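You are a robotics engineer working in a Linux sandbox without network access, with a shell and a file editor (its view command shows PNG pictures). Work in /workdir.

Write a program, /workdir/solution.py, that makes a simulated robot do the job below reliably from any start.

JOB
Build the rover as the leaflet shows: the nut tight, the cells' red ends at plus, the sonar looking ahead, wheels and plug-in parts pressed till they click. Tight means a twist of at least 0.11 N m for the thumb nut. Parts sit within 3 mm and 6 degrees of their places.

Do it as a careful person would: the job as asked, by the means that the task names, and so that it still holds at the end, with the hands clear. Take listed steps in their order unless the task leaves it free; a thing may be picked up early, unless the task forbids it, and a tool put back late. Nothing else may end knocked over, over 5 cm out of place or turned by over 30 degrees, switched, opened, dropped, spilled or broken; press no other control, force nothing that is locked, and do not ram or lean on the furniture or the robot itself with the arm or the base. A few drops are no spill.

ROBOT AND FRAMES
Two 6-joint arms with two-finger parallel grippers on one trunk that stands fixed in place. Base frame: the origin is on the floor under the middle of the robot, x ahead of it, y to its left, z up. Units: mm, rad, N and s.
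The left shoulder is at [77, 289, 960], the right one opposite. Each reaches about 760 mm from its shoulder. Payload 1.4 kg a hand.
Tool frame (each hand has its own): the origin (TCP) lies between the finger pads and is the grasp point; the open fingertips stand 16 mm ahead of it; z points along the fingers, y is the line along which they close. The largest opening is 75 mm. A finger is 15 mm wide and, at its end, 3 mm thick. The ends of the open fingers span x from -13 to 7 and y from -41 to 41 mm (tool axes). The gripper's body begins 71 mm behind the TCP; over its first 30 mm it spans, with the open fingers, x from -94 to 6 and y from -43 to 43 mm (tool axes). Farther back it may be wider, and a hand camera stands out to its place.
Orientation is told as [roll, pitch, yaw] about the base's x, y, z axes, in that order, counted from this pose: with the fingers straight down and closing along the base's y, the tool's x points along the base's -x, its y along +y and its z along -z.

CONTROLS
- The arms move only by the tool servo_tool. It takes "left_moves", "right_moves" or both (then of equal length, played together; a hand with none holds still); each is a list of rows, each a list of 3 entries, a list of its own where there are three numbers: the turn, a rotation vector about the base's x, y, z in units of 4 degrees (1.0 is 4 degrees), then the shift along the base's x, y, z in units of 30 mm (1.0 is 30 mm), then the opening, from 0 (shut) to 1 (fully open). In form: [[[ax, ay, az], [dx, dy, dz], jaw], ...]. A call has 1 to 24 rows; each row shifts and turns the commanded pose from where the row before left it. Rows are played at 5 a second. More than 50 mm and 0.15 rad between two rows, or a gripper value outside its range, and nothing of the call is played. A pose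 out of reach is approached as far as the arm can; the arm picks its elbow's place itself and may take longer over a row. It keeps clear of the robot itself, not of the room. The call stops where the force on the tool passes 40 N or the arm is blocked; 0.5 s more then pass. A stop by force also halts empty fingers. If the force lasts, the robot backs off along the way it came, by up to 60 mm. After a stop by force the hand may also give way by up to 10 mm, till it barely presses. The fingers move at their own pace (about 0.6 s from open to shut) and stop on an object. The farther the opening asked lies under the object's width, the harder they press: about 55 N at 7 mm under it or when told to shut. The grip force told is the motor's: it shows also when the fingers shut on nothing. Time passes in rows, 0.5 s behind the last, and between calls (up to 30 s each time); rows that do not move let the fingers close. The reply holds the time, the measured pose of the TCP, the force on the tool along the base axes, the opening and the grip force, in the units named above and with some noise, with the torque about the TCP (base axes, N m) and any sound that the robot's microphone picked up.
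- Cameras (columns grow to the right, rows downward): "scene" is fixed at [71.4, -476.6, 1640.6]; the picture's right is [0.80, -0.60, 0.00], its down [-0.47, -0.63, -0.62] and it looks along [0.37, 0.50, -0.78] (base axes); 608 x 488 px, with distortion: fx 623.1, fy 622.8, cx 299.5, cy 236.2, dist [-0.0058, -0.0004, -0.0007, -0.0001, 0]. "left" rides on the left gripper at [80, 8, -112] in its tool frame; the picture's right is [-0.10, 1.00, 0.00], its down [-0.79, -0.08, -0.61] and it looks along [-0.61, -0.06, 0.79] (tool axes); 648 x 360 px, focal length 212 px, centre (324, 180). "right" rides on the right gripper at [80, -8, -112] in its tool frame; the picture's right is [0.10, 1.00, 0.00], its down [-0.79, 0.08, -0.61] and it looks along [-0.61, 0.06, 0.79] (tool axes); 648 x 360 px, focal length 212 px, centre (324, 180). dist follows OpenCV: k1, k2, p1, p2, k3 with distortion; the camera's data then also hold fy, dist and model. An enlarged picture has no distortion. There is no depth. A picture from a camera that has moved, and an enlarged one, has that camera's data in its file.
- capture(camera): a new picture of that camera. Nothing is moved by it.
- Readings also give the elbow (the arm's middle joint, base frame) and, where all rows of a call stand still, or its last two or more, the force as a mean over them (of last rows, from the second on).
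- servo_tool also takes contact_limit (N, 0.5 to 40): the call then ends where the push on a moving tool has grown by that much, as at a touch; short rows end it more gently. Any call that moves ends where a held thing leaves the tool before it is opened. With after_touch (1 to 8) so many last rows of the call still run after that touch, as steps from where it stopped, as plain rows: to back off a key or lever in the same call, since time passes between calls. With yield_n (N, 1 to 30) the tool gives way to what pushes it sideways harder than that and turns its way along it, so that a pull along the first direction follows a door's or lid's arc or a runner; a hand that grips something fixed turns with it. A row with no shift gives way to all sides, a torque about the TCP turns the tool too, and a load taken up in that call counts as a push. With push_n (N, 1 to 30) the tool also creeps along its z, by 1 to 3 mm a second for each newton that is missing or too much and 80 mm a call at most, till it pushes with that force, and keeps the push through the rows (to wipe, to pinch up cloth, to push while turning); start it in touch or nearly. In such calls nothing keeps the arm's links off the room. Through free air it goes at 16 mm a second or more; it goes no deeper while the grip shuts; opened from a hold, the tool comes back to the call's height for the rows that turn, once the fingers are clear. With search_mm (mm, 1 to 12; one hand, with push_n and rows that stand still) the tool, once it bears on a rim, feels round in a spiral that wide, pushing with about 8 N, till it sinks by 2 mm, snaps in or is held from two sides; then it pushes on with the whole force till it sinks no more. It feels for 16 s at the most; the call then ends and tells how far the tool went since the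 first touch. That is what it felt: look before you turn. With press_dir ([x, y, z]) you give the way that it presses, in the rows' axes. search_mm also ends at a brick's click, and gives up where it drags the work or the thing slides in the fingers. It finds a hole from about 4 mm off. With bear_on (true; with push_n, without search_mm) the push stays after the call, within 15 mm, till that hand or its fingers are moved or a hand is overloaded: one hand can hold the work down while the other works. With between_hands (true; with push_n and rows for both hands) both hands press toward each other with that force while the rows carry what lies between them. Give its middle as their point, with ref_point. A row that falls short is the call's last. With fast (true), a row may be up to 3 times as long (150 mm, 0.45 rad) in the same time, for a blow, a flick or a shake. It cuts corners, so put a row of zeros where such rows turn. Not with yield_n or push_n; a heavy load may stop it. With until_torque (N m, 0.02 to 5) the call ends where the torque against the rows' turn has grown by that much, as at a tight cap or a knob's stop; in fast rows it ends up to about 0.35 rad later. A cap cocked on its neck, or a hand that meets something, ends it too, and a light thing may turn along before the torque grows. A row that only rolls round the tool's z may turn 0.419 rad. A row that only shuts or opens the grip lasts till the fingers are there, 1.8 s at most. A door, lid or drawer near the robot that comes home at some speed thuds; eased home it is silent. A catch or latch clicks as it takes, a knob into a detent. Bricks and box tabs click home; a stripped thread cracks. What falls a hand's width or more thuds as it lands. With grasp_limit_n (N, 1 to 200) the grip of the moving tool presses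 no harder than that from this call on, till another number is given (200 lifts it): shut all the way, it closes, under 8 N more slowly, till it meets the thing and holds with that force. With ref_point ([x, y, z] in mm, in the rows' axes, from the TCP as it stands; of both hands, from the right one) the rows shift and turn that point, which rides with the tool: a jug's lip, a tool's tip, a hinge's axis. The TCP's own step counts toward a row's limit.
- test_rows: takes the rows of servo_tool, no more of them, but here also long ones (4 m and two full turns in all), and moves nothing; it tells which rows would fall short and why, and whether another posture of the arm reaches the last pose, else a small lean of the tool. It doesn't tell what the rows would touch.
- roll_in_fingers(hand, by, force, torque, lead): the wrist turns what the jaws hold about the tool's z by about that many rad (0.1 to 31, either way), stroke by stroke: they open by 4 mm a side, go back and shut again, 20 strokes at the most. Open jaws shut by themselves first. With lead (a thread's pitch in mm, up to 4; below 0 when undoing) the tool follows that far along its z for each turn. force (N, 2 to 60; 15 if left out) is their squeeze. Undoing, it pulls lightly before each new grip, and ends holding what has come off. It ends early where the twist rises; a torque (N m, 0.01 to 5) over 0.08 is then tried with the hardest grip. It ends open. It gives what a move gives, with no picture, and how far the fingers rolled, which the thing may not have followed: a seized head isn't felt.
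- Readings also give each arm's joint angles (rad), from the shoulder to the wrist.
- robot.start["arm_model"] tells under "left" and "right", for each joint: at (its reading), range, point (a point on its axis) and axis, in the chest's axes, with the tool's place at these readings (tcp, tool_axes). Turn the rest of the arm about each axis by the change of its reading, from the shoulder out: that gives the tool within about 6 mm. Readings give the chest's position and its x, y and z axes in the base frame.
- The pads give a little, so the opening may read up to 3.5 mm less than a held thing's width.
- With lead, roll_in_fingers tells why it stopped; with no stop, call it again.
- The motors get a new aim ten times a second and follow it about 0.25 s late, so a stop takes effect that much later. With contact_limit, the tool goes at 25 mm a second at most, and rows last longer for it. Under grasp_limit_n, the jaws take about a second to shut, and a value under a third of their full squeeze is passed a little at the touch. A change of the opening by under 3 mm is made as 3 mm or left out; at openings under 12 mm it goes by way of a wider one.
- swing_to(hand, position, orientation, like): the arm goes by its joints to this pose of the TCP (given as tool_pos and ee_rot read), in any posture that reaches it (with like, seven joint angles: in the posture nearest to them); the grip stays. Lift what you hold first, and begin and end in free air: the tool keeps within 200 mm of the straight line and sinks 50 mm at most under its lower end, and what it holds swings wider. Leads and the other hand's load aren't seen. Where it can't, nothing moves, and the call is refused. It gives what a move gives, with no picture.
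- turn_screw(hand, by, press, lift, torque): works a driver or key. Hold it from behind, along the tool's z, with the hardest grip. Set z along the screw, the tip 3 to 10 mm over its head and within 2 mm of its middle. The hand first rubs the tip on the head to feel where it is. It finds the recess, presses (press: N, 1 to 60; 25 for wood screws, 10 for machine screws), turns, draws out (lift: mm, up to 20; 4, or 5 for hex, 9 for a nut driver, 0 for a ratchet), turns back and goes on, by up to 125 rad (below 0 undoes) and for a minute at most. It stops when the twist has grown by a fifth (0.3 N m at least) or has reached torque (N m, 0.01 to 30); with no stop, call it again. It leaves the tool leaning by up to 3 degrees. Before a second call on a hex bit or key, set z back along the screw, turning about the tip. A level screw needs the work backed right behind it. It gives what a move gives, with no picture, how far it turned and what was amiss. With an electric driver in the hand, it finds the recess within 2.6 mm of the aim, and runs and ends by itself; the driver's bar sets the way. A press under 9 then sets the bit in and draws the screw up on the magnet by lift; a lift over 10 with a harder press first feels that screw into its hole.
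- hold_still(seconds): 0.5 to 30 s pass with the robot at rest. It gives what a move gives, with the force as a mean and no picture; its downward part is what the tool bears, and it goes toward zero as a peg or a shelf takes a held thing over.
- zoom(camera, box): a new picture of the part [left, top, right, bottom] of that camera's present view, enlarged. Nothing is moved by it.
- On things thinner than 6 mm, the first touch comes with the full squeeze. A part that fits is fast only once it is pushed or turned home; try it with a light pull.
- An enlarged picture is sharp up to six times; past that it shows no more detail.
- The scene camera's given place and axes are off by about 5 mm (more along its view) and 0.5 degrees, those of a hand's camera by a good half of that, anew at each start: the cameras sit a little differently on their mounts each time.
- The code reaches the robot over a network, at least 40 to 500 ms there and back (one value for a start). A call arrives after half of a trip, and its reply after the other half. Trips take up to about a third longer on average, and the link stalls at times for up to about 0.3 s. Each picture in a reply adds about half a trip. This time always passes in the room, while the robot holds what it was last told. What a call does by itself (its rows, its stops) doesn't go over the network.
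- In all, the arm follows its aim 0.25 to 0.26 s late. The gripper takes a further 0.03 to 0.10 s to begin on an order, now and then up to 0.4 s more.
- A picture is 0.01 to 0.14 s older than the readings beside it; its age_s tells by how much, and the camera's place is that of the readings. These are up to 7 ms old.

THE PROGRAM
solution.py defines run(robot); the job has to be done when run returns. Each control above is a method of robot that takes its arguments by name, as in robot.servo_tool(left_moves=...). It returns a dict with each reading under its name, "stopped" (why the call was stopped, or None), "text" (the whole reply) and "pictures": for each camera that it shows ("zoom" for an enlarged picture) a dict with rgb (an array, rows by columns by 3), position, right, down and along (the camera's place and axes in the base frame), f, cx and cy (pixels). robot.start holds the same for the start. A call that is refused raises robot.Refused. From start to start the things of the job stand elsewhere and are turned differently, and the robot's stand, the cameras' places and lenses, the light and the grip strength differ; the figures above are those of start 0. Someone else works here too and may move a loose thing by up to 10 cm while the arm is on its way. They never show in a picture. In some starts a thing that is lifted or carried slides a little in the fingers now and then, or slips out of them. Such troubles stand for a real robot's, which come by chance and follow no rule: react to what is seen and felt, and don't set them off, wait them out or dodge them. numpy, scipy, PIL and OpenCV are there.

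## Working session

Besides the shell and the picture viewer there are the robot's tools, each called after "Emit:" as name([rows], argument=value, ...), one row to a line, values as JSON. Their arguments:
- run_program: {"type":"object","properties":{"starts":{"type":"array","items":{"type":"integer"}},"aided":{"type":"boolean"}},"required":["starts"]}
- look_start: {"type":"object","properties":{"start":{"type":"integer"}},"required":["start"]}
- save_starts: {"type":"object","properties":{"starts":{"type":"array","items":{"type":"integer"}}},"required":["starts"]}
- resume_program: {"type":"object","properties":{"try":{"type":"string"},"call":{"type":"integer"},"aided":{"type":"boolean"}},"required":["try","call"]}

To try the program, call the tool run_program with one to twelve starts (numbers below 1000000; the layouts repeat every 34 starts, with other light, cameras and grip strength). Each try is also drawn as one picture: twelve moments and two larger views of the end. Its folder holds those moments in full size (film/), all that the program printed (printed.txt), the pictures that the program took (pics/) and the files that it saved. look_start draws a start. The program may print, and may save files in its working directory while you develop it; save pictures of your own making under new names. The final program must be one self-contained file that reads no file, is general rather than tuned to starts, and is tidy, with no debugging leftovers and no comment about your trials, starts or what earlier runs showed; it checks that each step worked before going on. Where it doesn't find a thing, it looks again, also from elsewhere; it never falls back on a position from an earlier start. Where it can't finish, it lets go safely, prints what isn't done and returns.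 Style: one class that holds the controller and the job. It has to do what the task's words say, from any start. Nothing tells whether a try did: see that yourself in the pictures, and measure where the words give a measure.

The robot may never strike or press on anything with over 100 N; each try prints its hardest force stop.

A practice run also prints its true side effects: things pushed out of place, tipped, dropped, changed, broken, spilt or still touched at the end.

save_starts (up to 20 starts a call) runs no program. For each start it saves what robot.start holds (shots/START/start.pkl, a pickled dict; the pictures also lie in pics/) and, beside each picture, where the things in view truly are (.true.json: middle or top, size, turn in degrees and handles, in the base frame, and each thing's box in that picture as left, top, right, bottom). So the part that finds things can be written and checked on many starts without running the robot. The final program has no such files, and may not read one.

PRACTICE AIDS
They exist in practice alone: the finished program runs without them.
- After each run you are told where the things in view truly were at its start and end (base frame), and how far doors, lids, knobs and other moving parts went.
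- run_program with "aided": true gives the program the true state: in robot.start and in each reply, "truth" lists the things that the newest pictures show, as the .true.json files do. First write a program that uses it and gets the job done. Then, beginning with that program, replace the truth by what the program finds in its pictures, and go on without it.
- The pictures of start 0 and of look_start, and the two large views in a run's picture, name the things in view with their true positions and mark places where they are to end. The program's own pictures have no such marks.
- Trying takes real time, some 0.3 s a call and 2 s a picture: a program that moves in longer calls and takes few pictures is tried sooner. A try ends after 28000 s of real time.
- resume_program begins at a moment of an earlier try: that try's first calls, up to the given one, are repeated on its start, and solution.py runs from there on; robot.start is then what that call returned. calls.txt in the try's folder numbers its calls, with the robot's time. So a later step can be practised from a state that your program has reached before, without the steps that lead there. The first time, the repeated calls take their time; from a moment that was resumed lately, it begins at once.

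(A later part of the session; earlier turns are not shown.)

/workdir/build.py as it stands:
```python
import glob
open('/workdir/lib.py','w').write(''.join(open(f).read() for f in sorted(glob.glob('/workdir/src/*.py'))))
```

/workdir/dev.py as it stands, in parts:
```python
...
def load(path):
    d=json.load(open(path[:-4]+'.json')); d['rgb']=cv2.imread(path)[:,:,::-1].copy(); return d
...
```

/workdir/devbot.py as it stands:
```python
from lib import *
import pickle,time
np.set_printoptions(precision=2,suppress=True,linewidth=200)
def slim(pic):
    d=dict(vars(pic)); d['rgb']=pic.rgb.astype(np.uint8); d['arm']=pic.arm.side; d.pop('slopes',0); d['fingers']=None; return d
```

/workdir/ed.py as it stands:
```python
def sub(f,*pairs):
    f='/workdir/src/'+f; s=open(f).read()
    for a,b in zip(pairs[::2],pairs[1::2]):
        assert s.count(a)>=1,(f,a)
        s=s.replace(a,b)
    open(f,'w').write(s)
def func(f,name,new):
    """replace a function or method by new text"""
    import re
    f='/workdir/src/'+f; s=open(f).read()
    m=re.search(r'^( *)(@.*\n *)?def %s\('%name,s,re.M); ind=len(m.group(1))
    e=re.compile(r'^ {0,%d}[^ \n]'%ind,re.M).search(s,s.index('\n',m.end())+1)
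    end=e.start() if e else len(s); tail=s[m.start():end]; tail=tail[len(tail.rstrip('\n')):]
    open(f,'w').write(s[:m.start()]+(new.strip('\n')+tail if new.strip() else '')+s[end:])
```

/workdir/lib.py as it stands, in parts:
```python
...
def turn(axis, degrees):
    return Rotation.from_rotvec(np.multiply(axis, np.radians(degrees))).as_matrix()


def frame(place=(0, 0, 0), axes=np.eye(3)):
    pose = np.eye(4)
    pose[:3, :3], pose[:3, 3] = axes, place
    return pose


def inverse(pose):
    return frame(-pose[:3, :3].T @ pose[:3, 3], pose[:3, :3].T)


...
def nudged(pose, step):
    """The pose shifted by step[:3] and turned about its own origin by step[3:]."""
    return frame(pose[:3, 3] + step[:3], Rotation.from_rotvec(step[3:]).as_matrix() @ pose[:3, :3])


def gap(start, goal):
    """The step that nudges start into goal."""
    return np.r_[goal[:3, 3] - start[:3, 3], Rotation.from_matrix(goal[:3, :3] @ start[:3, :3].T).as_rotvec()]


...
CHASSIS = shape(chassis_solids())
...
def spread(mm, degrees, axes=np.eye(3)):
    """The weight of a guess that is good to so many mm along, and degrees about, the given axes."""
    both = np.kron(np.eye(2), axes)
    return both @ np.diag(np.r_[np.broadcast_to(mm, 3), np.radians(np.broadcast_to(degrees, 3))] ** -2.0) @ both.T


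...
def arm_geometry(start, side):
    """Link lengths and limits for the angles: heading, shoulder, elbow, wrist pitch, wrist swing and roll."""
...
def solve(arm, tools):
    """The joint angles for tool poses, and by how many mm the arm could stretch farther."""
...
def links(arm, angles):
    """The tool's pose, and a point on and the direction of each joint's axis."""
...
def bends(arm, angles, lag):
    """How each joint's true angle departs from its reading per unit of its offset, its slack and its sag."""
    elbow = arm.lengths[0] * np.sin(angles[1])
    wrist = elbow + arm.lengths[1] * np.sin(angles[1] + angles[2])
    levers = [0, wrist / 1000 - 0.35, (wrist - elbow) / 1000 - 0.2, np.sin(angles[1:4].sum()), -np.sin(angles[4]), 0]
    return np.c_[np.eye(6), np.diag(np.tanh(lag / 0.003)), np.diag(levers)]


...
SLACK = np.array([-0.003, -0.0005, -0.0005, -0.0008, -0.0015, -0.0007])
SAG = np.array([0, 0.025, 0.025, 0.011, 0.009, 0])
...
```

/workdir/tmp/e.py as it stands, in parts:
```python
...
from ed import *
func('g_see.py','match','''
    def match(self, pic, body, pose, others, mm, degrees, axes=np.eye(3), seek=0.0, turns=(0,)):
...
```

Emit:
run_program(starts=[0,20,26,3,12], aided=true)

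```text
start 0: the program crashed; ended at 26 s after 15 calls; force stops 0; side effects: none; picture: runs/014_start0/film.png
truly, at the start (base frame, mm): rover chassis middle [507.0, 52.0, 766.0], turned -86.0 degrees; gear motor middle [324.0, 139.0, 750.0], turned -94.0 degrees; gear motor middle [442.0, -109.0, 750.0], turned -83.0 degrees; motor clamp middle [496.0, 405.0, 746.0], turned 164.0 degrees; rover wheel middle [604.0, 314.0, 768.0], turned 172.0 degrees; round cell middle [556.0, 280.0, 755.0], turned -98.0 degrees; line sensor middle [515.0, -271.0, 747.0], turned 39.0 degrees; rover wheel middle [592.0, 235.0, 768.0], turned 172.0 degrees; round cell middle [517.0, 286.0, 755.0], turned -98.0 degrees; line sensor middle [657.0, -219.0, 747.0], turned -36.0 degrees; thumb nut middle [552.0, 157.0, 747.0], turned 19.0 degrees; rover controller middle [457.0, -218.0, 748.0], turned -76.0 degrees; radio module middle [442.0, -38.0, 748.0], turned 40.0 degrees; sonar module middle [510.0, -75.0, 750.0], turned 175.0 degrees; tail lamp middle [593.0, -98.0, 748.0], turned -86.0 degrees; wheel rest middle [563.0, 279.0, 747.0], turned -98.0 degrees
truly, at the end (base frame, mm): rover chassis middle [507.0, 52.0, 766.0], turned -86.0 degrees; gear motor middle [324.0, 139.0, 750.0], turned -94.0 degrees; gear motor middle [442.0, -109.0, 750.0], turned -83.0 degrees; motor clamp middle [496.0, 405.0, 746.0], turned 164.0 degrees; rover wheel middle [604.0, 314.0, 768.0], turned 172.0 degrees; round cell middle [556.0, 280.0, 755.0], turned -98.0 degrees; line sensor middle [515.0, -271.0, 747.0], turned 39.0 degrees; rover wheel middle [592.0, 235.0, 768.0], turned 172.0 degrees; round cell middle [517.0, 286.0, 755.0], turned -98.0 degrees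; line sensor middle [657.0, -219.0, 747.0], turned -36.0 degrees; thumb nut middle [552.0, 157.0, 747.0], turned 19.0 degrees; rover controller middle [457.0, -218.0, 748.0], turned -76.0 degrees; radio module middle [442.0, -38.0, 748.0], turned 40.0 degrees; sonar module middle [510.0, -75.0, 750.0], turned 175.0 degrees; tail lamp middle [593.0, -98.0, 748.0], turned -86.0 degrees; wheel rest middle [563.0, 279.0, 747.0], turned -98.0 degrees
Traceback (most recent call last):
  File "solution.py", line 17, in run
    ok=b.learn_mount(arm); mounts.append(b.mount(arm)); n=b.reading['clock']; print(ok,b.calibrate(arm,16),len(b.log),b.reading['clock']-n)
                                                                                       ~~~~~~~~~~~^^^^^^^^
  File "/workdir/lib.py", line 1002, in calibrate
    seen += self.see_chassis(self.photo(arm, self.chassis[:3, 3], 260), rough, rough / 4)
            ~~~~~~~~~~~~~~~~^^^^^^^^^^^^^^^^^^^^^^^^^^^^^^^^^^^^^^^^^^^^^^^^^^^^^^^^^^^^^
  File "/workdir/lib.py", line 971, in see_chassis
    seen = self.match(pic, CHASSIS, self.chassis, others, mm, degrees, seek=2.5 * mm,
  File "/workdir/lib.py", line 900, in match
    reaches = (5, 3) * (degrees > 2 and body is CHASSIS) + (3, 2, 1.2, 0.7, 0.5, 0.4)
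              ~~~~~~~^~~~~~~~~~~~~~~~~~~~~~~~~~~~~~~~~~~
TypeError: can't multiply sequence by non-int of type 'numpy.bool'

start 20: the program crashed; ended at 34 s after 19 calls; force stops 0; side effects: none; picture: runs/014_start20/film.png
truly, at the start (base frame, mm): rover chassis middle [495.0, 9.0, 766.0], turned -96.0 degrees; gear motor middle [406.0, 124.0, 750.0], turned -112.0 degrees; gear motor middle [487.0, -147.0, 750.0], turned -98.0 degrees; motor clamp middle [394.0, 296.0, 746.0], turned 133.0 degrees; rover wheel middle [583.0, 283.0, 768.0], turned -177.0 degrees; round cell middle [543.0, 241.0, 755.0], turned -87.0 degrees; line sensor middle [559.0, -360.0, 747.0], turned 139.0 degrees; rover wheel middle [587.0, 203.0, 768.0], turned -177.0 degrees; round cell middle [503.0, 239.0, 755.0], turned -87.0 degrees; line sensor middle [537.0, -165.0, 747.0], turned -144.0 degrees; thumb nut middle [567.0, 132.0, 747.0], turned -84.0 degrees; rover controller middle [388.0, -126.0, 748.0], turned 162.0 degrees; radio module middle [444.0, -109.0, 748.0], turned -166.0 degrees; sonar module middle [396.0, -205.0, 750.0], turned -24.0 degrees; tail lamp middle [410.0, -287.0, 748.0], turned 136.0 degrees; small propeller middle [355.0, 595.0, 746.0], turned -86.0 degrees
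truly, at the end (base frame, mm): rover chassis middle [495.0, 9.0, 766.0], turned -96.0 degrees; gear motor middle [406.0, 124.0, 750.0], turned -112.0 degrees; gear motor middle [487.0, -147.0, 750.0], turned -98.0 degrees; motor clamp middle [394.0, 296.0, 746.0], turned 133.0 degrees; rover wheel middle [583.0, 283.0, 768.0], turned -177.0 degrees; round cell middle [543.0, 241.0, 755.0], turned -87.0 degrees; line sensor middle [559.0, -360.0, 747.0], turned 139.0 degrees; rover wheel middle [587.0, 203.0, 768.0], turned -177.0 degrees; round cell middle [503.0, 239.0, 755.0], turned -87.0 degrees; line sensor middle [537.0, -165.0, 747.0], turned -144.0 degrees; thumb nut middle [567.0, 132.0, 747.0], turned -84.0 degrees; rover controller middle [388.0, -126.0, 748.0], turned 162.0 degrees; radio module middle [444.0, -109.0, 748.0], turned -166.0 degrees; sonar module middle [396.0, -205.0, 750.0], turned -24.0 degrees; tail lamp middle [410.0, -287.0, 748.0], turned 136.0 degrees; wheel rest middle [550.0, 241.0, 747.0], turned -87.0 degrees
Traceback (most recent call last):
  File "solution.py", line 17, in run
    ok=b.learn_mount(arm); mounts.append(b.mount(arm)); n=b.reading['clock']; print(ok,b.calibrate(arm,16),len(b.log),b.reading['clock']-n)
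                                                                                       ~~~~~~~~~~~^^^^^^^^
  File "/workdir/lib.py", line 1002, in calibrate
    seen += self.see_chassis(self.photo(arm, self.chassis[:3, 3], 260), rough, rough / 4)
            ~~~~~~~~~~~~~~~~^^^^^^^^^^^^^^^^^^^^^^^^^^^^^^^^^^^^^^^^^^^^^^^^^^^^^^^^^^^^^
  File "/workdir/lib.py", line 971, in see_chassis
    seen = self.match(pic, CHASSIS, self.chassis, others, mm, degrees, seek=2.5 * mm,
  File "/workdir/lib.py", line 900, in match
    reaches = (5, 3) * (degrees > 2 and body is CHASSIS) + (3, 2, 1.2, 0.7, 0.5, 0.4)
              ~~~~~~~^~~~~~~~~~~~~~~~~~~~~~~~~~~~~~~~~~~
TypeError: can't multiply sequence by non-int of type 'numpy.bool'

start 26: the program crashed; ended at 28 s after 17 calls; force stops 0; side effects: none; picture: runs/014_start26/film.png
truly, at the start (base frame, mm): rover chassis middle [458.0, -83.0, 766.0], turned 109.0 degrees; gear motor middle [311.0, 108.0, 750.0], turned -126.0 degrees; gear motor middle [323.0, -219.0, 750.0], turned -95.0 degrees; motor clamp middle [474.0, 382.0, 746.0], turned -2.0 degrees; rover wheel middle [472.0, 180.0, 768.0], turned -168.0 degrees; round cell middle [440.0, 132.0, 755.0], turned -78.0 degrees; line sensor middle [276.0, -63.0, 747.0], turned 108.0 degrees; rover wheel middle [489.0, 102.0, 768.0], turned -168.0 degrees; round cell middle [401.0, 123.0, 755.0], turned -78.0 degrees; line sensor middle [407.0, -288.0, 747.0], turned 57.0 degrees; thumb nut middle [569.0, 45.0, 747.0], turned -1.0 degrees; rover controller middle [288.0, -288.0, 748.0], turned -89.0 degrees; radio module middle [314.0, -347.0, 748.0], turned 126.0 degrees; sonar module middle [547.0, -428.0, 750.0], turned 53.0 degrees;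 tail lamp middle [284.0, -127.0, 748.0], turned -123.0 degrees; small propeller middle [305.0, 545.0, 746.0], turned -86.0 degrees
truly, at the end (base frame, mm): rover chassis middle [458.0, -83.0, 766.0], turned 109.0 degrees; gear motor middle [311.0, 108.0, 750.0], turned -126.0 degrees; gear motor middle [323.0, -219.0, 750.0], turned -95.0 degrees; motor clamp middle [474.0, 382.0, 746.0], turned -2.0 degrees; rover wheel middle [472.0, 180.0, 768.0], turned -168.0 degrees; round cell middle [440.0, 132.0, 755.0], turned -78.0 degrees; line sensor middle [276.0, -63.0, 747.0], turned 108.0 degrees; rover wheel middle [489.0, 102.0, 768.0], turned -168.0 degrees; round cell middle [401.0, 123.0, 755.0], turned -78.0 degrees; line sensor middle [407.0, -288.0, 747.0], turned 57.0 degrees; thumb nut middle [569.0, 45.0, 747.0], turned -1.0 degrees; radio module middle [314.0, -347.0, 748.0], turned 126.0 degrees; sonar module middle [547.0, -428.0, 750.0], turned 53.0 degrees; tail lamp middle [284.0, -127.0, 748.0], turned -123.0 degrees; wheel rest middle [446.0, 133.0, 747.0], turned -78.0 degrees; leaflet middle [702.0, -55.0, 873.0], turned -90.0 degrees
Traceback (most recent call last):
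  File "solution.py", line 17, in run
    ok=b.learn_mount(arm); mounts.append(b.mount(arm)); n=b.reading['clock']; print(ok,b.calibrate(arm,16),len(b.log),b.reading['clock']-n)
                                                                                       ~~~~~~~~~~~^^^^^^^^
  File "/workdir/lib.py", line 1002, in calibrate
    seen += self.see_chassis(self.photo(arm, self.chassis[:3, 3], 260), rough, rough / 4)
            ~~~~~~~~~~~~~~~~^^^^^^^^^^^^^^^^^^^^^^^^^^^^^^^^^^^^^^^^^^^^^^^^^^^^^^^^^^^^^
  File "/workdir/lib.py", line 971, in see_chassis
    seen = self.match(pic, CHASSIS, self.chassis, others, mm, degrees, seek=2.5 * mm,
  File "/workdir/lib.py", line 900, in match
    reaches = (5, 3) * (degrees > 2 and body is CHASSIS) + (3, 2, 1.2, 0.7, 0.5, 0.4)
              ~~~~~~~^~~~~~~~~~~~~~~~~~~~~~~~~~~~~~~~~~~
TypeError: can't multiply sequence by non-int of type 'numpy.bool'

start 3: the program crashed; ended at 31 s after 18 calls; force stops 0; side effects: none; picture: runs/014_start3/film.png
truly, at the start (base frame, mm): rover chassis middle [501.0, 201.0, 766.0], turned 81.0 degrees; gear motor middle [440.0, 325.0, 750.0], turned -73.0 degrees; gear motor middle [477.0, 73.0, 750.0], turned -106.0 degrees; motor clamp middle [448.0, 526.0, 746.0], turned -62.0 degrees; rover wheel middle [642.0, 471.0, 768.0], turned 165.0 degrees; round cell middle [591.0, 444.0, 755.0], turned -105.0 degrees; line sensor middle [459.0, -21.0, 747.0], turned -42.0 degrees; rover wheel middle [621.0, 394.0, 768.0], turned 165.0 degrees; round cell middle [553.0, 455.0, 755.0], turned -105.0 degrees; line sensor middle [536.0, -177.0, 747.0], turned 109.0 degrees; thumb nut middle [636.0, 318.0, 747.0], turned -42.0 degrees; rover controller middle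 [511.0, 315.0, 748.0], turned -2.0 degrees; radio module middle [455.0, -145.0, 748.0], turned 60.0 degrees; sonar module middle [410.0, 38.0, 750.0], turned 8.0 degrees; tail lamp middle [606.0, -53.0, 748.0], turned 47.0 degrees; small propeller middle [405.0, 795.0, 746.0], turned -86.0 degrees
truly, at the end (base frame, mm): rover chassis middle [501.0, 201.0, 766.0], turned 81.0 degrees; gear motor middle [440.0, 325.0, 750.0], turned -73.0 degrees; gear motor middle [477.0, 73.0, 750.0], turned -106.0 degrees; motor clamp middle [448.0, 526.0, 746.0], turned -62.0 degrees; rover wheel middle [642.0, 471.0, 768.0], turned 165.0 degrees; round cell middle [591.0, 444.0, 755.0], turned -105.0 degrees; line sensor middle [459.0, -21.0, 747.0], turned -42.0 degrees; rover wheel middle [621.0, 394.0, 768.0], turned 165.0 degrees; round cell middle [553.0, 455.0, 755.0], turned -105.0 degrees; line sensor middle [536.0, -177.0, 747.0], turned 109.0 degrees; thumb nut middle [636.0, 318.0, 747.0], turned -42.0 degrees; rover controller middle [511.0, 315.0, 748.0], turned -2.0 degrees; radio module middle [455.0, -145.0, 748.0], turned 60.0 degrees; sonar module middle [410.0, 38.0, 750.0], turned 8.0 degrees; tail lamp middle [606.0, -53.0, 748.0], turned 47.0 degrees; wheel rest middle [597.0, 442.0, 747.0], turned -105.0 degrees
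Traceback (most recent call last):
  File "solution.py", line 17, in run
    ok=b.learn_mount(arm); mounts.append(b.mount(arm)); n=b.reading['clock']; print(ok,b.calibrate(arm,16),len(b.log),b.reading['clock']-n)
                                                                                       ~~~~~~~~~~~^^^^^^^^
  File "/workdir/lib.py", line 1002, in calibrate
    seen += self.see_chassis(self.photo(arm, self.chassis[:3, 3], 260), rough, rough / 4)
            ~~~~~~~~~~~~~~~~^^^^^^^^^^^^^^^^^^^^^^^^^^^^^^^^^^^^^^^^^^^^^^^^^^^^^^^^^^^^^
  File "/workdir/lib.py", line 971, in see_chassis
    seen = self.match(pic, CHASSIS, self.chassis, others, mm, degrees, seek=2.5 * mm,
  File "/workdir/lib.py", line 900, in match
    reaches = (5, 3) * (degrees > 2 and body is CHASSIS) + (3, 2, 1.2, 0.7, 0.5, 0.4)
              ~~~~~~~^~~~~~~~~~~~~~~~~~~~~~~~~~~~~~~~~~~
TypeError: can't multiply sequence by non-int of type 'numpy.bool'

start 12: the program crashed; ended at 29 s after 15 calls; force stops 0; side effects: none; picture: runs/014_start12/film.png
truly, at the start (base frame, mm): rover chassis middle [488.0, 56.0, 766.0], turned -95.0 degrees; gear motor middle [320.0, 127.0, 750.0], turned -94.0 degrees; gear motor middle [484.0, -53.0, 750.0], turned -102.0 degrees; motor clamp middle [377.0, 306.0, 746.0], turned -127.0 degrees; rover wheel middle [581.0, 329.0, 768.0], turned 159.0 degrees; round cell middle [527.0, 306.0, 755.0], turned -111.0 degrees; line sensor middle [426.0, -32.0, 747.0], turned -81.0 degrees; rover wheel middle [553.0, 254.0, 768.0], turned 159.0 degrees; round cell middle [490.0, 320.0, 755.0], turned -111.0 degrees; line sensor middle [348.0, -77.0, 747.0], turned 77.0 degrees; thumb nut middle [490.0, 162.0, 747.0], turned -65.0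 degrees; rover controller middle [389.0, 160.0, 748.0], turned 30.0 degrees; radio module middle [546.0, -281.0, 748.0], turned -163.0 degrees; sonar module middle [495.0, -120.0, 750.0], turned 4.0 degrees; tail lamp middle [478.0, -266.0, 748.0], turned -121.0 degrees; small propeller middle [355.0, 645.0, 746.0], turned -86.0 degrees
truly, at the end (base frame, mm): rover chassis middle [488.0, 56.0, 766.0], turned -95.0 degrees; gear motor middle [320.0, 127.0, 750.0], turned -94.0 degrees; gear motor middle [484.0, -53.0, 750.0], turned -102.0 degrees; motor clamp middle [377.0, 306.0, 746.0], turned -127.0 degrees; rover wheel middle [581.0, 329.0, 768.0], turned 159.0 degrees; round cell middle [527.0, 306.0, 755.0], turned -111.0 degrees; line sensor middle [426.0, -32.0, 747.0], turned -81.0 degrees; rover wheel middle [553.0, 254.0, 768.0], turned 159.0 degrees; round cell middle [490.0, 320.0, 755.0], turned -111.0 degrees; line sensor middle [348.0, -77.0, 747.0], turned 77.0 degrees; thumb nut middle [490.0, 162.0, 747.0], turned -65.0 degrees; rover controller middle [389.0, 160.0, 748.0], turned 30.0 degrees; radio module middle [546.0, -281.0, 748.0], turned -163.0 degrees; sonar module middle [495.0, -120.0, 750.0], turned 4.0 degrees; tail lamp middle [478.0, -266.0, 748.0], turned -121.0 degrees; wheel rest middle [534.0, 304.0, 747.0], turned -111.0 degrees
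Traceback (most recent call last):
  File "solution.py", line 17, in run
    ok=b.learn_mount(arm); mounts.append(b.mount(arm)); n=b.reading['clock']; print(ok,b.calibrate(arm,16),len(b.log),b.reading['clock']-n)
                                                                                       ~~~~~~~~~~~^^^^^^^^
  File "/workdir/lib.py", line 1002, in calibrate
    seen += self.see_chassis(self.photo(arm, self.chassis[:3, 3], 260), rough, rough / 4)
            ~~~~~~~~~~~~~~~~^^^^^^^^^^^^^^^^^^^^^^^^^^^^^^^^^^^^^^^^^^^^^^^^^^^^^^^^^^^^^
  File "/workdir/lib.py", line 971, in see_chassis
    seen = self.match(pic, CHASSIS, self.chassis, others, mm, degrees, seek=2.5 * mm,
  File "/workdir/lib.py", line 900, in match
    reaches = (5, 3) * (degrees > 2 and body is CHASSIS) + (3, 2, 1.2, 0.7, 0.5, 0.4)
              ~~~~~~~^~~~~~~~~~~~~~~~~~~~~~~~~~~~~~~~~~~
TypeError: can't multiply sequence by non-int of type 'numpy.bool'
```

```bash
cd /workdir && python3 - <<'E'
from ed import *
sub('g_see.py','reaches = (5, 3) * (degrees > 2 and body is CHASSIS) + (3, 2, 1.2, 0.7, 0.5, 0.4)','reaches = (5, 3, 3, 2, 1.2, 0.7, 0.5, 0.4)[0 if len(turns) > 1 else 2:]')
E
python3 build.py
```

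```text
(no output)
```

Emit:
run_program(starts=[20], aided=true)

```text
start 20: the program ran to its end; ended at 141 s after 73 calls; force stops 0; side effects: none; picture: runs/015_start20/film.png
truly, at the start (base frame, mm): rover chassis middle [495.0, 9.0, 766.0], turned -96.0 degrees; gear motor middle [406.0, 124.0, 750.0], turned -112.0 degrees; gear motor middle [487.0, -147.0, 750.0], turned -98.0 degrees; motor clamp middle [394.0, 296.0, 746.0], turned 133.0 degrees; rover wheel middle [583.0, 283.0, 768.0], turned -177.0 degrees; round cell middle [543.0, 241.0, 755.0], turned -87.0 degrees; line sensor middle [559.0, -360.0, 747.0], turned 139.0 degrees; rover wheel middle [587.0, 203.0, 768.0], turned -177.0 degrees; round cell middle [503.0, 239.0, 755.0], turned -87.0 degrees; line sensor middle [537.0, -165.0, 747.0], turned -144.0 degrees; thumb nut middle [567.0, 132.0, 747.0], turned -84.0 degrees; rover controller middle [388.0, -126.0, 748.0], turned 162.0 degrees; radio module middle [444.0, -109.0, 748.0], turned -166.0 degrees; sonar module middle [396.0, -205.0, 750.0], turned -24.0 degrees; tail lamp middle [410.0, -287.0, 748.0], turned 136.0 degrees; small propeller middle [355.0, 595.0, 746.0], turned -86.0 degrees
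truly, at the end (base frame, mm): rover chassis middle [495.0, 9.0, 766.0], turned -96.0 degrees; gear motor middle [406.0, 124.0, 750.0], turned -112.0 degrees; gear motor middle [487.0, -147.0, 750.0], turned -98.0 degrees; motor clamp middle [394.0, 296.0, 746.0], turned 133.0 degrees; rover wheel middle [583.0, 283.0, 768.0], turned -177.0 degrees; round cell middle [543.0, 241.0, 755.0], turned -87.0 degrees; line sensor middle [559.0, -360.0, 747.0], turned 139.0 degrees; rover wheel middle [587.0, 203.0, 768.0], turned -177.0 degrees; round cell middle [503.0, 239.0, 755.0], turned -87.0 degrees; line sensor middle [537.0, -165.0, 747.0], turned -144.0 degrees; thumb nut middle [567.0, 132.0, 747.0], turned -84.0 degrees; rover controller middle [388.0, -126.0, 748.0], turned 162.0 degrees; radio module middle [444.0, -109.0, 748.0], turned -166.0 degrees; sonar module middle [396.0, -205.0, 750.0], turned -24.0 degrees; tail lamp middle [410.0, -287.0, 748.0], turned 136.0 degrees; small propeller middle [355.0, 595.0, 746.0], turned -86.0 degrees
True True 16 65.8
True True 32 58.099999999999994
```

Emit:
run_program(starts=[26,3,12], aided=true)

```text
start 26: the program ran to its end; ended at 122 s after 72 calls; force stops 0; side effects: none; picture: runs/016_start26/film.png
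truly, at the start (base frame, mm): rover chassis middle [458.0, -83.0, 766.0], turned 109.0 degrees; gear motor middle [311.0, 108.0, 750.0], turned -126.0 degrees; gear motor middle [323.0, -219.0, 750.0], turned -95.0 degrees; motor clamp middle [474.0, 382.0, 746.0], turned -2.0 degrees; rover wheel middle [472.0, 180.0, 768.0], turned -168.0 degrees; round cell middle [440.0, 132.0, 755.0], turned -78.0 degrees; line sensor middle [276.0, -63.0, 747.0], turned 108.0 degrees; rover wheel middle [489.0, 102.0, 768.0], turned -168.0 degrees; round cell middle [401.0, 123.0, 755.0], turned -78.0 degrees; line sensor middle [407.0, -288.0, 747.0], turned 57.0 degrees; thumb nut middle [569.0, 45.0, 747.0], turned -1.0 degrees; rover controller middle [288.0, -288.0, 748.0], turned -89.0 degrees; radio module middle [314.0, -347.0, 748.0], turned 126.0 degrees; sonar module middle [547.0, -428.0, 750.0], turned 53.0 degrees; tail lamp middle [284.0, -127.0, 748.0], turned -123.0 degrees; small propeller middle [305.0, 545.0, 746.0], turned -86.0 degrees
truly, at the end (base frame, mm): rover chassis middle [458.0, -83.0, 766.0], turned 109.0 degrees; gear motor middle [311.0, 108.0, 750.0], turned -126.0 degrees; gear motor middle [323.0, -219.0, 750.0], turned -95.0 degrees; motor clamp middle [474.0, 382.0, 746.0], turned -2.0 degrees; rover wheel middle [472.0, 180.0, 768.0], turned -168.0 degrees; round cell middle [440.0, 132.0, 755.0], turned -78.0 degrees; line sensor middle [276.0, -63.0, 747.0], turned 108.0 degrees; rover wheel middle [489.0, 102.0, 768.0], turned -168.0 degrees; round cell middle [401.0, 123.0, 755.0], turned -78.0 degrees; line sensor middle [407.0, -288.0, 747.0], turned 57.0 degrees; thumb nut middle [569.0, 45.0, 747.0], turned -1.0 degrees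; rover controller middle [288.0, -288.0, 748.0], turned -89.0 degrees; sonar module middle [547.0, -428.0, 750.0], turned 53.0 degrees; tail lamp middle [284.0, -127.0, 748.0], turned -123.0 degrees; small propeller middle [305.0, 545.0, 746.0], turned -86.0 degrees; small propeller middle [357.0, 545.0, 746.0], turned -89.0 degrees
True True 16 51.0
True True 32 55.39999999999999

start 3: the program ran to its end; ended at 123 s after 76 calls; force stops 0; side effects: none; picture: runs/016_start3/film.png
truly, at the start (base frame, mm): rover chassis middle [501.0, 201.0, 766.0], turned 81.0 degrees; gear motor middle [440.0, 325.0, 750.0], turned -73.0 degrees; gear motor middle [477.0, 73.0, 750.0], turned -106.0 degrees; motor clamp middle [448.0, 526.0, 746.0], turned -62.0 degrees; rover wheel middle [642.0, 471.0, 768.0], turned 165.0 degrees; round cell middle [591.0, 444.0, 755.0], turned -105.0 degrees; line sensor middle [459.0, -21.0, 747.0], turned -42.0 degrees; rover wheel middle [621.0, 394.0, 768.0], turned 165.0 degrees; round cell middle [553.0, 455.0, 755.0], turned -105.0 degrees; line sensor middle [536.0, -177.0, 747.0], turned 109.0 degrees; thumb nut middle [636.0, 318.0, 747.0], turned -42.0 degrees; rover controller middle [511.0, 315.0, 748.0], turned -2.0 degrees; radio module middle [455.0, -145.0, 748.0], turned 60.0 degrees; sonar module middle [410.0, 38.0, 750.0], turned 8.0 degrees; tail lamp middle [606.0, -53.0, 748.0], turned 47.0 degrees; small propeller middle [405.0, 795.0, 746.0], turned -86.0 degrees
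truly, at the end (base frame, mm): rover chassis middle [501.0, 201.0, 766.0], turned 81.0 degrees; gear motor middle [440.0, 325.0, 750.0], turned -73.0 degrees; gear motor middle [477.0, 73.0, 750.0], turned -106.0 degrees; motor clamp middle [448.0, 526.0, 746.0], turned -62.0 degrees; rover wheel middle [642.0, 471.0, 768.0], turned 165.0 degrees; round cell middle [591.0, 444.0, 755.0], turned -105.0 degrees; line sensor middle [459.0, -21.0, 747.0], turned -42.0 degrees; rover wheel middle [621.0, 394.0, 768.0], turned 165.0 degrees; round cell middle [553.0, 455.0, 755.0], turned -105.0 degrees; line sensor middle [536.0, -177.0, 747.0], turned 109.0 degrees; thumb nut middle [636.0, 318.0, 747.0], turned -42.0 degrees; rover controller middle [511.0, 315.0, 748.0], turned -2.0 degrees; radio module middle [455.0, -145.0, 748.0], turned 60.0 degrees; sonar module middle [410.0, 38.0, 750.0], turned 8.0 degrees; tail lamp middle [606.0, -53.0, 748.0], turned 47.0 degrees; wheel rest middle [597.0, 442.0, 747.0], turned -105.0 degrees
True True 16 58.1
True True 32 48.69999999999999

start 12: the program ran to its end; ended at 144 s after 73 calls; force stops 0; side effects: none; picture: runs/016_start12/film.png
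truly, at the start (base frame, mm): rover chassis middle [488.0, 56.0, 766.0], turned -95.0 degrees; gear motor middle [320.0, 127.0, 750.0], turned -94.0 degrees; gear motor middle [484.0, -53.0, 750.0], turned -102.0 degrees; motor clamp middle [377.0, 306.0, 746.0], turned -127.0 degrees; rover wheel middle [581.0, 329.0, 768.0], turned 159.0 degrees; round cell middle [527.0, 306.0, 755.0], turned -111.0 degrees; line sensor middle [426.0, -32.0, 747.0], turned -81.0 degrees; rover wheel middle [553.0, 254.0, 768.0], turned 159.0 degrees; round cell middle [490.0, 320.0, 755.0], turned -111.0 degrees; line sensor middle [348.0, -77.0, 747.0], turned 77.0 degrees; thumb nut middle [490.0, 162.0, 747.0], turned -65.0 degrees; rover controller middle [389.0, 160.0, 748.0], turned 30.0 degrees; radio module middle [546.0, -281.0, 748.0], turned -163.0 degrees; sonar module middle [495.0, -120.0, 750.0], turned 4.0 degrees; tail lamp middle [478.0, -266.0, 748.0], turned -121.0 degrees; small propeller middle [355.0, 645.0, 746.0], turned -86.0 degrees
truly, at the end (base frame, mm): rover chassis middle [488.0, 56.0, 766.0], turned -95.0 degrees; gear motor middle [320.0, 127.0, 750.0], turned -94.0 degrees; gear motor middle [484.0, -53.0, 750.0], turned -102.0 degrees; motor clamp middle [377.0, 306.0, 746.0], turned -127.0 degrees; rover wheel middle [581.0, 329.0, 768.0], turned 159.0 degrees; round cell middle [527.0, 306.0, 755.0], turned -111.0 degrees; line sensor middle [426.0, -32.0, 747.0], turned -81.0 degrees; rover wheel middle [553.0, 254.0, 768.0], turned 159.0 degrees; round cell middle [490.0, 320.0, 755.0], turned -111.0 degrees; line sensor middle [348.0, -77.0, 747.0], turned 77.0 degrees; thumb nut middle [490.0, 162.0, 747.0], turned -65.0 degrees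; rover controller middle [389.0, 160.0, 748.0], turned 30.0 degrees; radio module middle [546.0, -281.0, 748.0], turned -163.0 degrees; sonar module middle [495.0, -120.0, 750.0], turned 4.0 degrees; tail lamp middle [478.0, -266.0, 748.0], turned -121.0 degrees; small propeller middle [355.0, 645.0, 746.0], turned -86.0 degrees
True True 16 62.9
True True 32 60.89999999999999
```

```bash
cd /workdir && cat > t12.py <<'E'
import sys,glob,copy; sys.path.insert(0,'/workdir')
from devbot import *
from scipy.optimize import least_squares
def run(f,use):
  L=pickle.load(open(f,'rb')); ch=L['ch']; C=frame((*ch['centre'][:2],740),turn(Z,ch['yaw']))
  out=[]
  for k,side in enumerate(('left','right')):
    arm=arm_geometry(L['start'],side); V=[v for v in L['views'] if v['arm']==side]
    pri=np.r_[np.zeros(6),SLACK,SAG,np.zeros(6),np.zeros(6),np.zeros(4),np.zeros(3)]
    sd=np.r_[[.05]*6,[.001]*6,.6*SAG+1e-9,[.3]*3,[.002]*3, np.array([15,15,15,.03,.03,.03])*use[0]+1e-9,np.array([3]*4)*use[1]+1e-9,np.array([3]*3)*use[2]+1e-9]
    def miss(x):
        p=pri+x*sd; a=copy.copy(arm); a.lengths=arm.lengths+p[30:33]; a.lead=arm.lead+p[33]; a.wrist=arm.wrist+p[34:37]
        B=frame(arm.root)@nudged(np.eye(4),p[24:30])@frame(-arm.root); r=[];raw=[]
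        for v in V:
            q=v['motors']+bends(arm,v['motors'],v['lag'])@p[:18]
            cam=B@links(a,q)[0]@nudged(L['mounts'][k],p[18:24]); g=gap(inverse(cam)@C,v['local'])
            N=np.linalg.inv(v['weight']/2+spread(50,20))+np.linalg.inv(spread(0.5,0.1))
            r.append(np.linalg.solve(np.linalg.cholesky(N),g)); raw.append(gap(C,cam@v['local']))
        return np.concatenate(r+[x]),np.array(raw)
    s=least_squares(lambda x:miss(x)[0],np.zeros(len(pri)),max_nfev=8); p=pri+s.x*sd; raw=miss(s.x)[1]
    print(f[9:16],side[0],len(V),'cost %.0f'%(2*s.cost),'rms',np.sqrt((raw**2).mean(0))*[1,1,1,1e3,1e3,1e3],'off',(p[:6]*1e3).round(),'base',(p[24:30]*[1,1,1,1e3,1e3,1e3]).round(1),'len',p[30:].round(1) if use[1] or use[2] else '')
for use in ((0,0,0),(1,0,0),(1,1,1)):
  print(use)
  for f in sorted(glob.glob('runs/01[56]_*/log.pkl')): run(f,use)
E
OMP_NUM_THREADS=1 python3 t12.py
```

```text
(0, 0, 0)
start20 l 16 cost 1302 rms [ 1.98  2.84  1.94 17.67  7.55  8.79] off [ 35.  55. -58. 100. -25.  72.] base [-0. -0. -0. -0.  0.  0.] len 
start20 r 16 cost 80 rms [0.47 0.47 0.58 4.4  3.79 1.96] off [ -3. -12.  20. -19.  12.   5.] base [-0.  0. -0.  0.  0.  0.] len 
start12 l 16 cost 270 rms [ 0.71  0.96  0.77 10.88  5.07  4.1 ] off [-15. -36.  40. -53.   0.  29.] base [-0. -0.  0. -0. -0.  0.] len 
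start12 r 16 cost 234 rms [1.01 1.15 1.07 5.79 2.92 3.45] off [ -36.   39.  -33.   50.   40. -114.] base [ 0.  0.  0.  0. -0. -0.] len 
start26 l 16 cost 85 rms [0.46 0.4  0.6  5.76 3.09 3.34] off [ 5.  6. -1.  6.  2. 13.] base [ 0. -0. -0.  0. -0.  0.] len 
start26 r 16 cost 928 rms [ 1.59  2.66  1.62 13.54  6.75  6.62] off [-29.  35. -28.  52.  28. -23.] base [-0.  0. -0.  0. -0.  0.] len 
start3/ l 16 cost 271 rms [0.81 1.04 0.86 9.78 4.72 3.01] off [  8. -26.  29. -36. -31.  15.] base [-0.  0.  0.  0. -0.  0.] len 
start3/ r 16 cost 208 rms [1.02 1.14 0.57 3.26 2.99 3.68] off [-24.  32. -31.  44.   4. -44.] base [-0. -0.  0.  0.  0. -0.] len 
(1, 0, 0)
start20 l 16 cost 100 rms [0.64 0.81 0.47 1.98 1.86 2.2 ] off [ -1.  -3.   4. 102. -32.  31.] base [25.8  4.1 -7.1  0.  -8.6 -0.4] len 
start20 r 16 cost 25 rms [0.37 0.38 0.32 1.52 0.87 1.07] off [ -4.   6.  11. -18.  17.   4.] base [ -2.5  -0.3  -0.1  -0.1 -14.5  -1.4] len 
start12 l 16 cost 35 rms [0.43 0.49 0.33 1.33 1.87 1.27] off [  1.  -1.   8. -51.  -0.  44.] base [-10.9  -2.2   0.4  -2.7  -9.8   0.2] len 
start12 r 16 cost 43 rms [0.5  0.32 0.41 1.74 1.72 1.2 ] off [-14.   6.  -1.  61.  42. -92.] base [ 13.    2.1  -7.3  -1.4 -14.5  -5. ] len 
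start26 l 16 cost 29 rms [0.44 0.34 0.23 2.58 1.62 1.28] off [ 7.  9.  2.  8. -5. 14.] base [ -1.1  -3.2  -0.9   1.6 -13.6   2.7] len 
start26 r 16 cost 47 rms [0.35 0.59 0.43 1.39 1.39 1.72] off [-1.  8. 17. 54. 34.  8.] base [ 19.6  -3.4  -3.5   4.7 -22.1  -0.5] len 
start3/ l 16 cost 56 rms [0.48 0.67 0.39 1.23 2.07 1.77] off [ 11.   3.   7. -38. -31.  21.] base [-8.2 -1.6  1.1  2.6 -6.7  3.8] len 
start3/ r 16 cost 54 rms [0.77 0.5  0.24 1.64 1.09 1.61] off [ -1.   9.  -0.  61.   7. -19.] base [ 15.9   0.3  -6.1   8.8 -16.2  -0.3] len 
(1, 1, 1)
start20 l 16 cost 94 rms [0.64 0.78 0.45 1.8  2.11 2.25] off [ -1.  -3.   8. 102. -32.  30.] base [ 24.5   5.2  -7.5  -1.6 -11.   -0.4] len [-0.   2.  -1.9  0.8  0.1 -0.6 -0.9]
start20 r 16 cost 23 rms [0.37 0.37 0.3  1.53 0.85 1.07] off [ -4.   7.   9. -19.  17.   4.] base [ -3.3  -0.7   0.7   0.  -14.7  -1.5] len [-0.2  0.7 -0.5 -0.4  0.1 -0.  -1.1]
start12 l 16 cost 33 rms [0.42 0.44 0.33 1.16 1.89 1.3 ] off [  1.  -2.  11. -53.   0.  45.] base [-10.2  -2.8   1.1  -2.8  -9.2   0.3] len [-1.2 -0.1  0.1 -0.2  0.3  0.1  0.7]
start12 r 16 cost 39 rms [0.46 0.34 0.38 1.64 1.53 1.02] off [-13.  10.  -2.  60.  41. -92.] base [ 12.5   1.4  -7.2  -0.4 -15.3  -4.8] len [-0.7  1.  -2.2 -0.2  0.4 -0.5 -1.2]
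start26 l 16 cost 27 rms [0.45 0.31 0.21 2.47 1.62 1.23] off [ 7.  7.  2.  8. -5. 14.] base [ -0.7  -3.5  -0.7   2.8 -12.6   2.6] len [ 0.4  1.1  0.9 -1.7 -0.2 -0.   0.7]
start26 r 16 cost 45 rms [0.34 0.59 0.39 1.83 1.48 1.68] off [-1.  7. 18. 55. 34.  8.] base [ 19.5  -3.6  -3.8   5.2 -22.8  -0.5] len [-0.   1.1 -0.2 -0.5  0.3  0.1  0.4]
start3/ l 16 cost 53 rms [0.45 0.64 0.3  1.23 2.02 1.81] off [ 11.   3.   9. -39. -31.  21.] base [-9.1 -1.4  1.6  1.9 -7.9  3.9] len [-0.2  1.5 -0.9 -0.3  0.5 -0.1 -0.8]
start3/ r 16 cost 51 rms [0.79 0.44 0.28 1.87 1.19 1.58] off [ -0.   5.   6.  54.   5. -18.] base [ 16.4   1.6  -2.3   4.7 -13.3  -0.1] len [-1.9  0.9 -0.5 -1.3  0.   0.2 -0.8]
```

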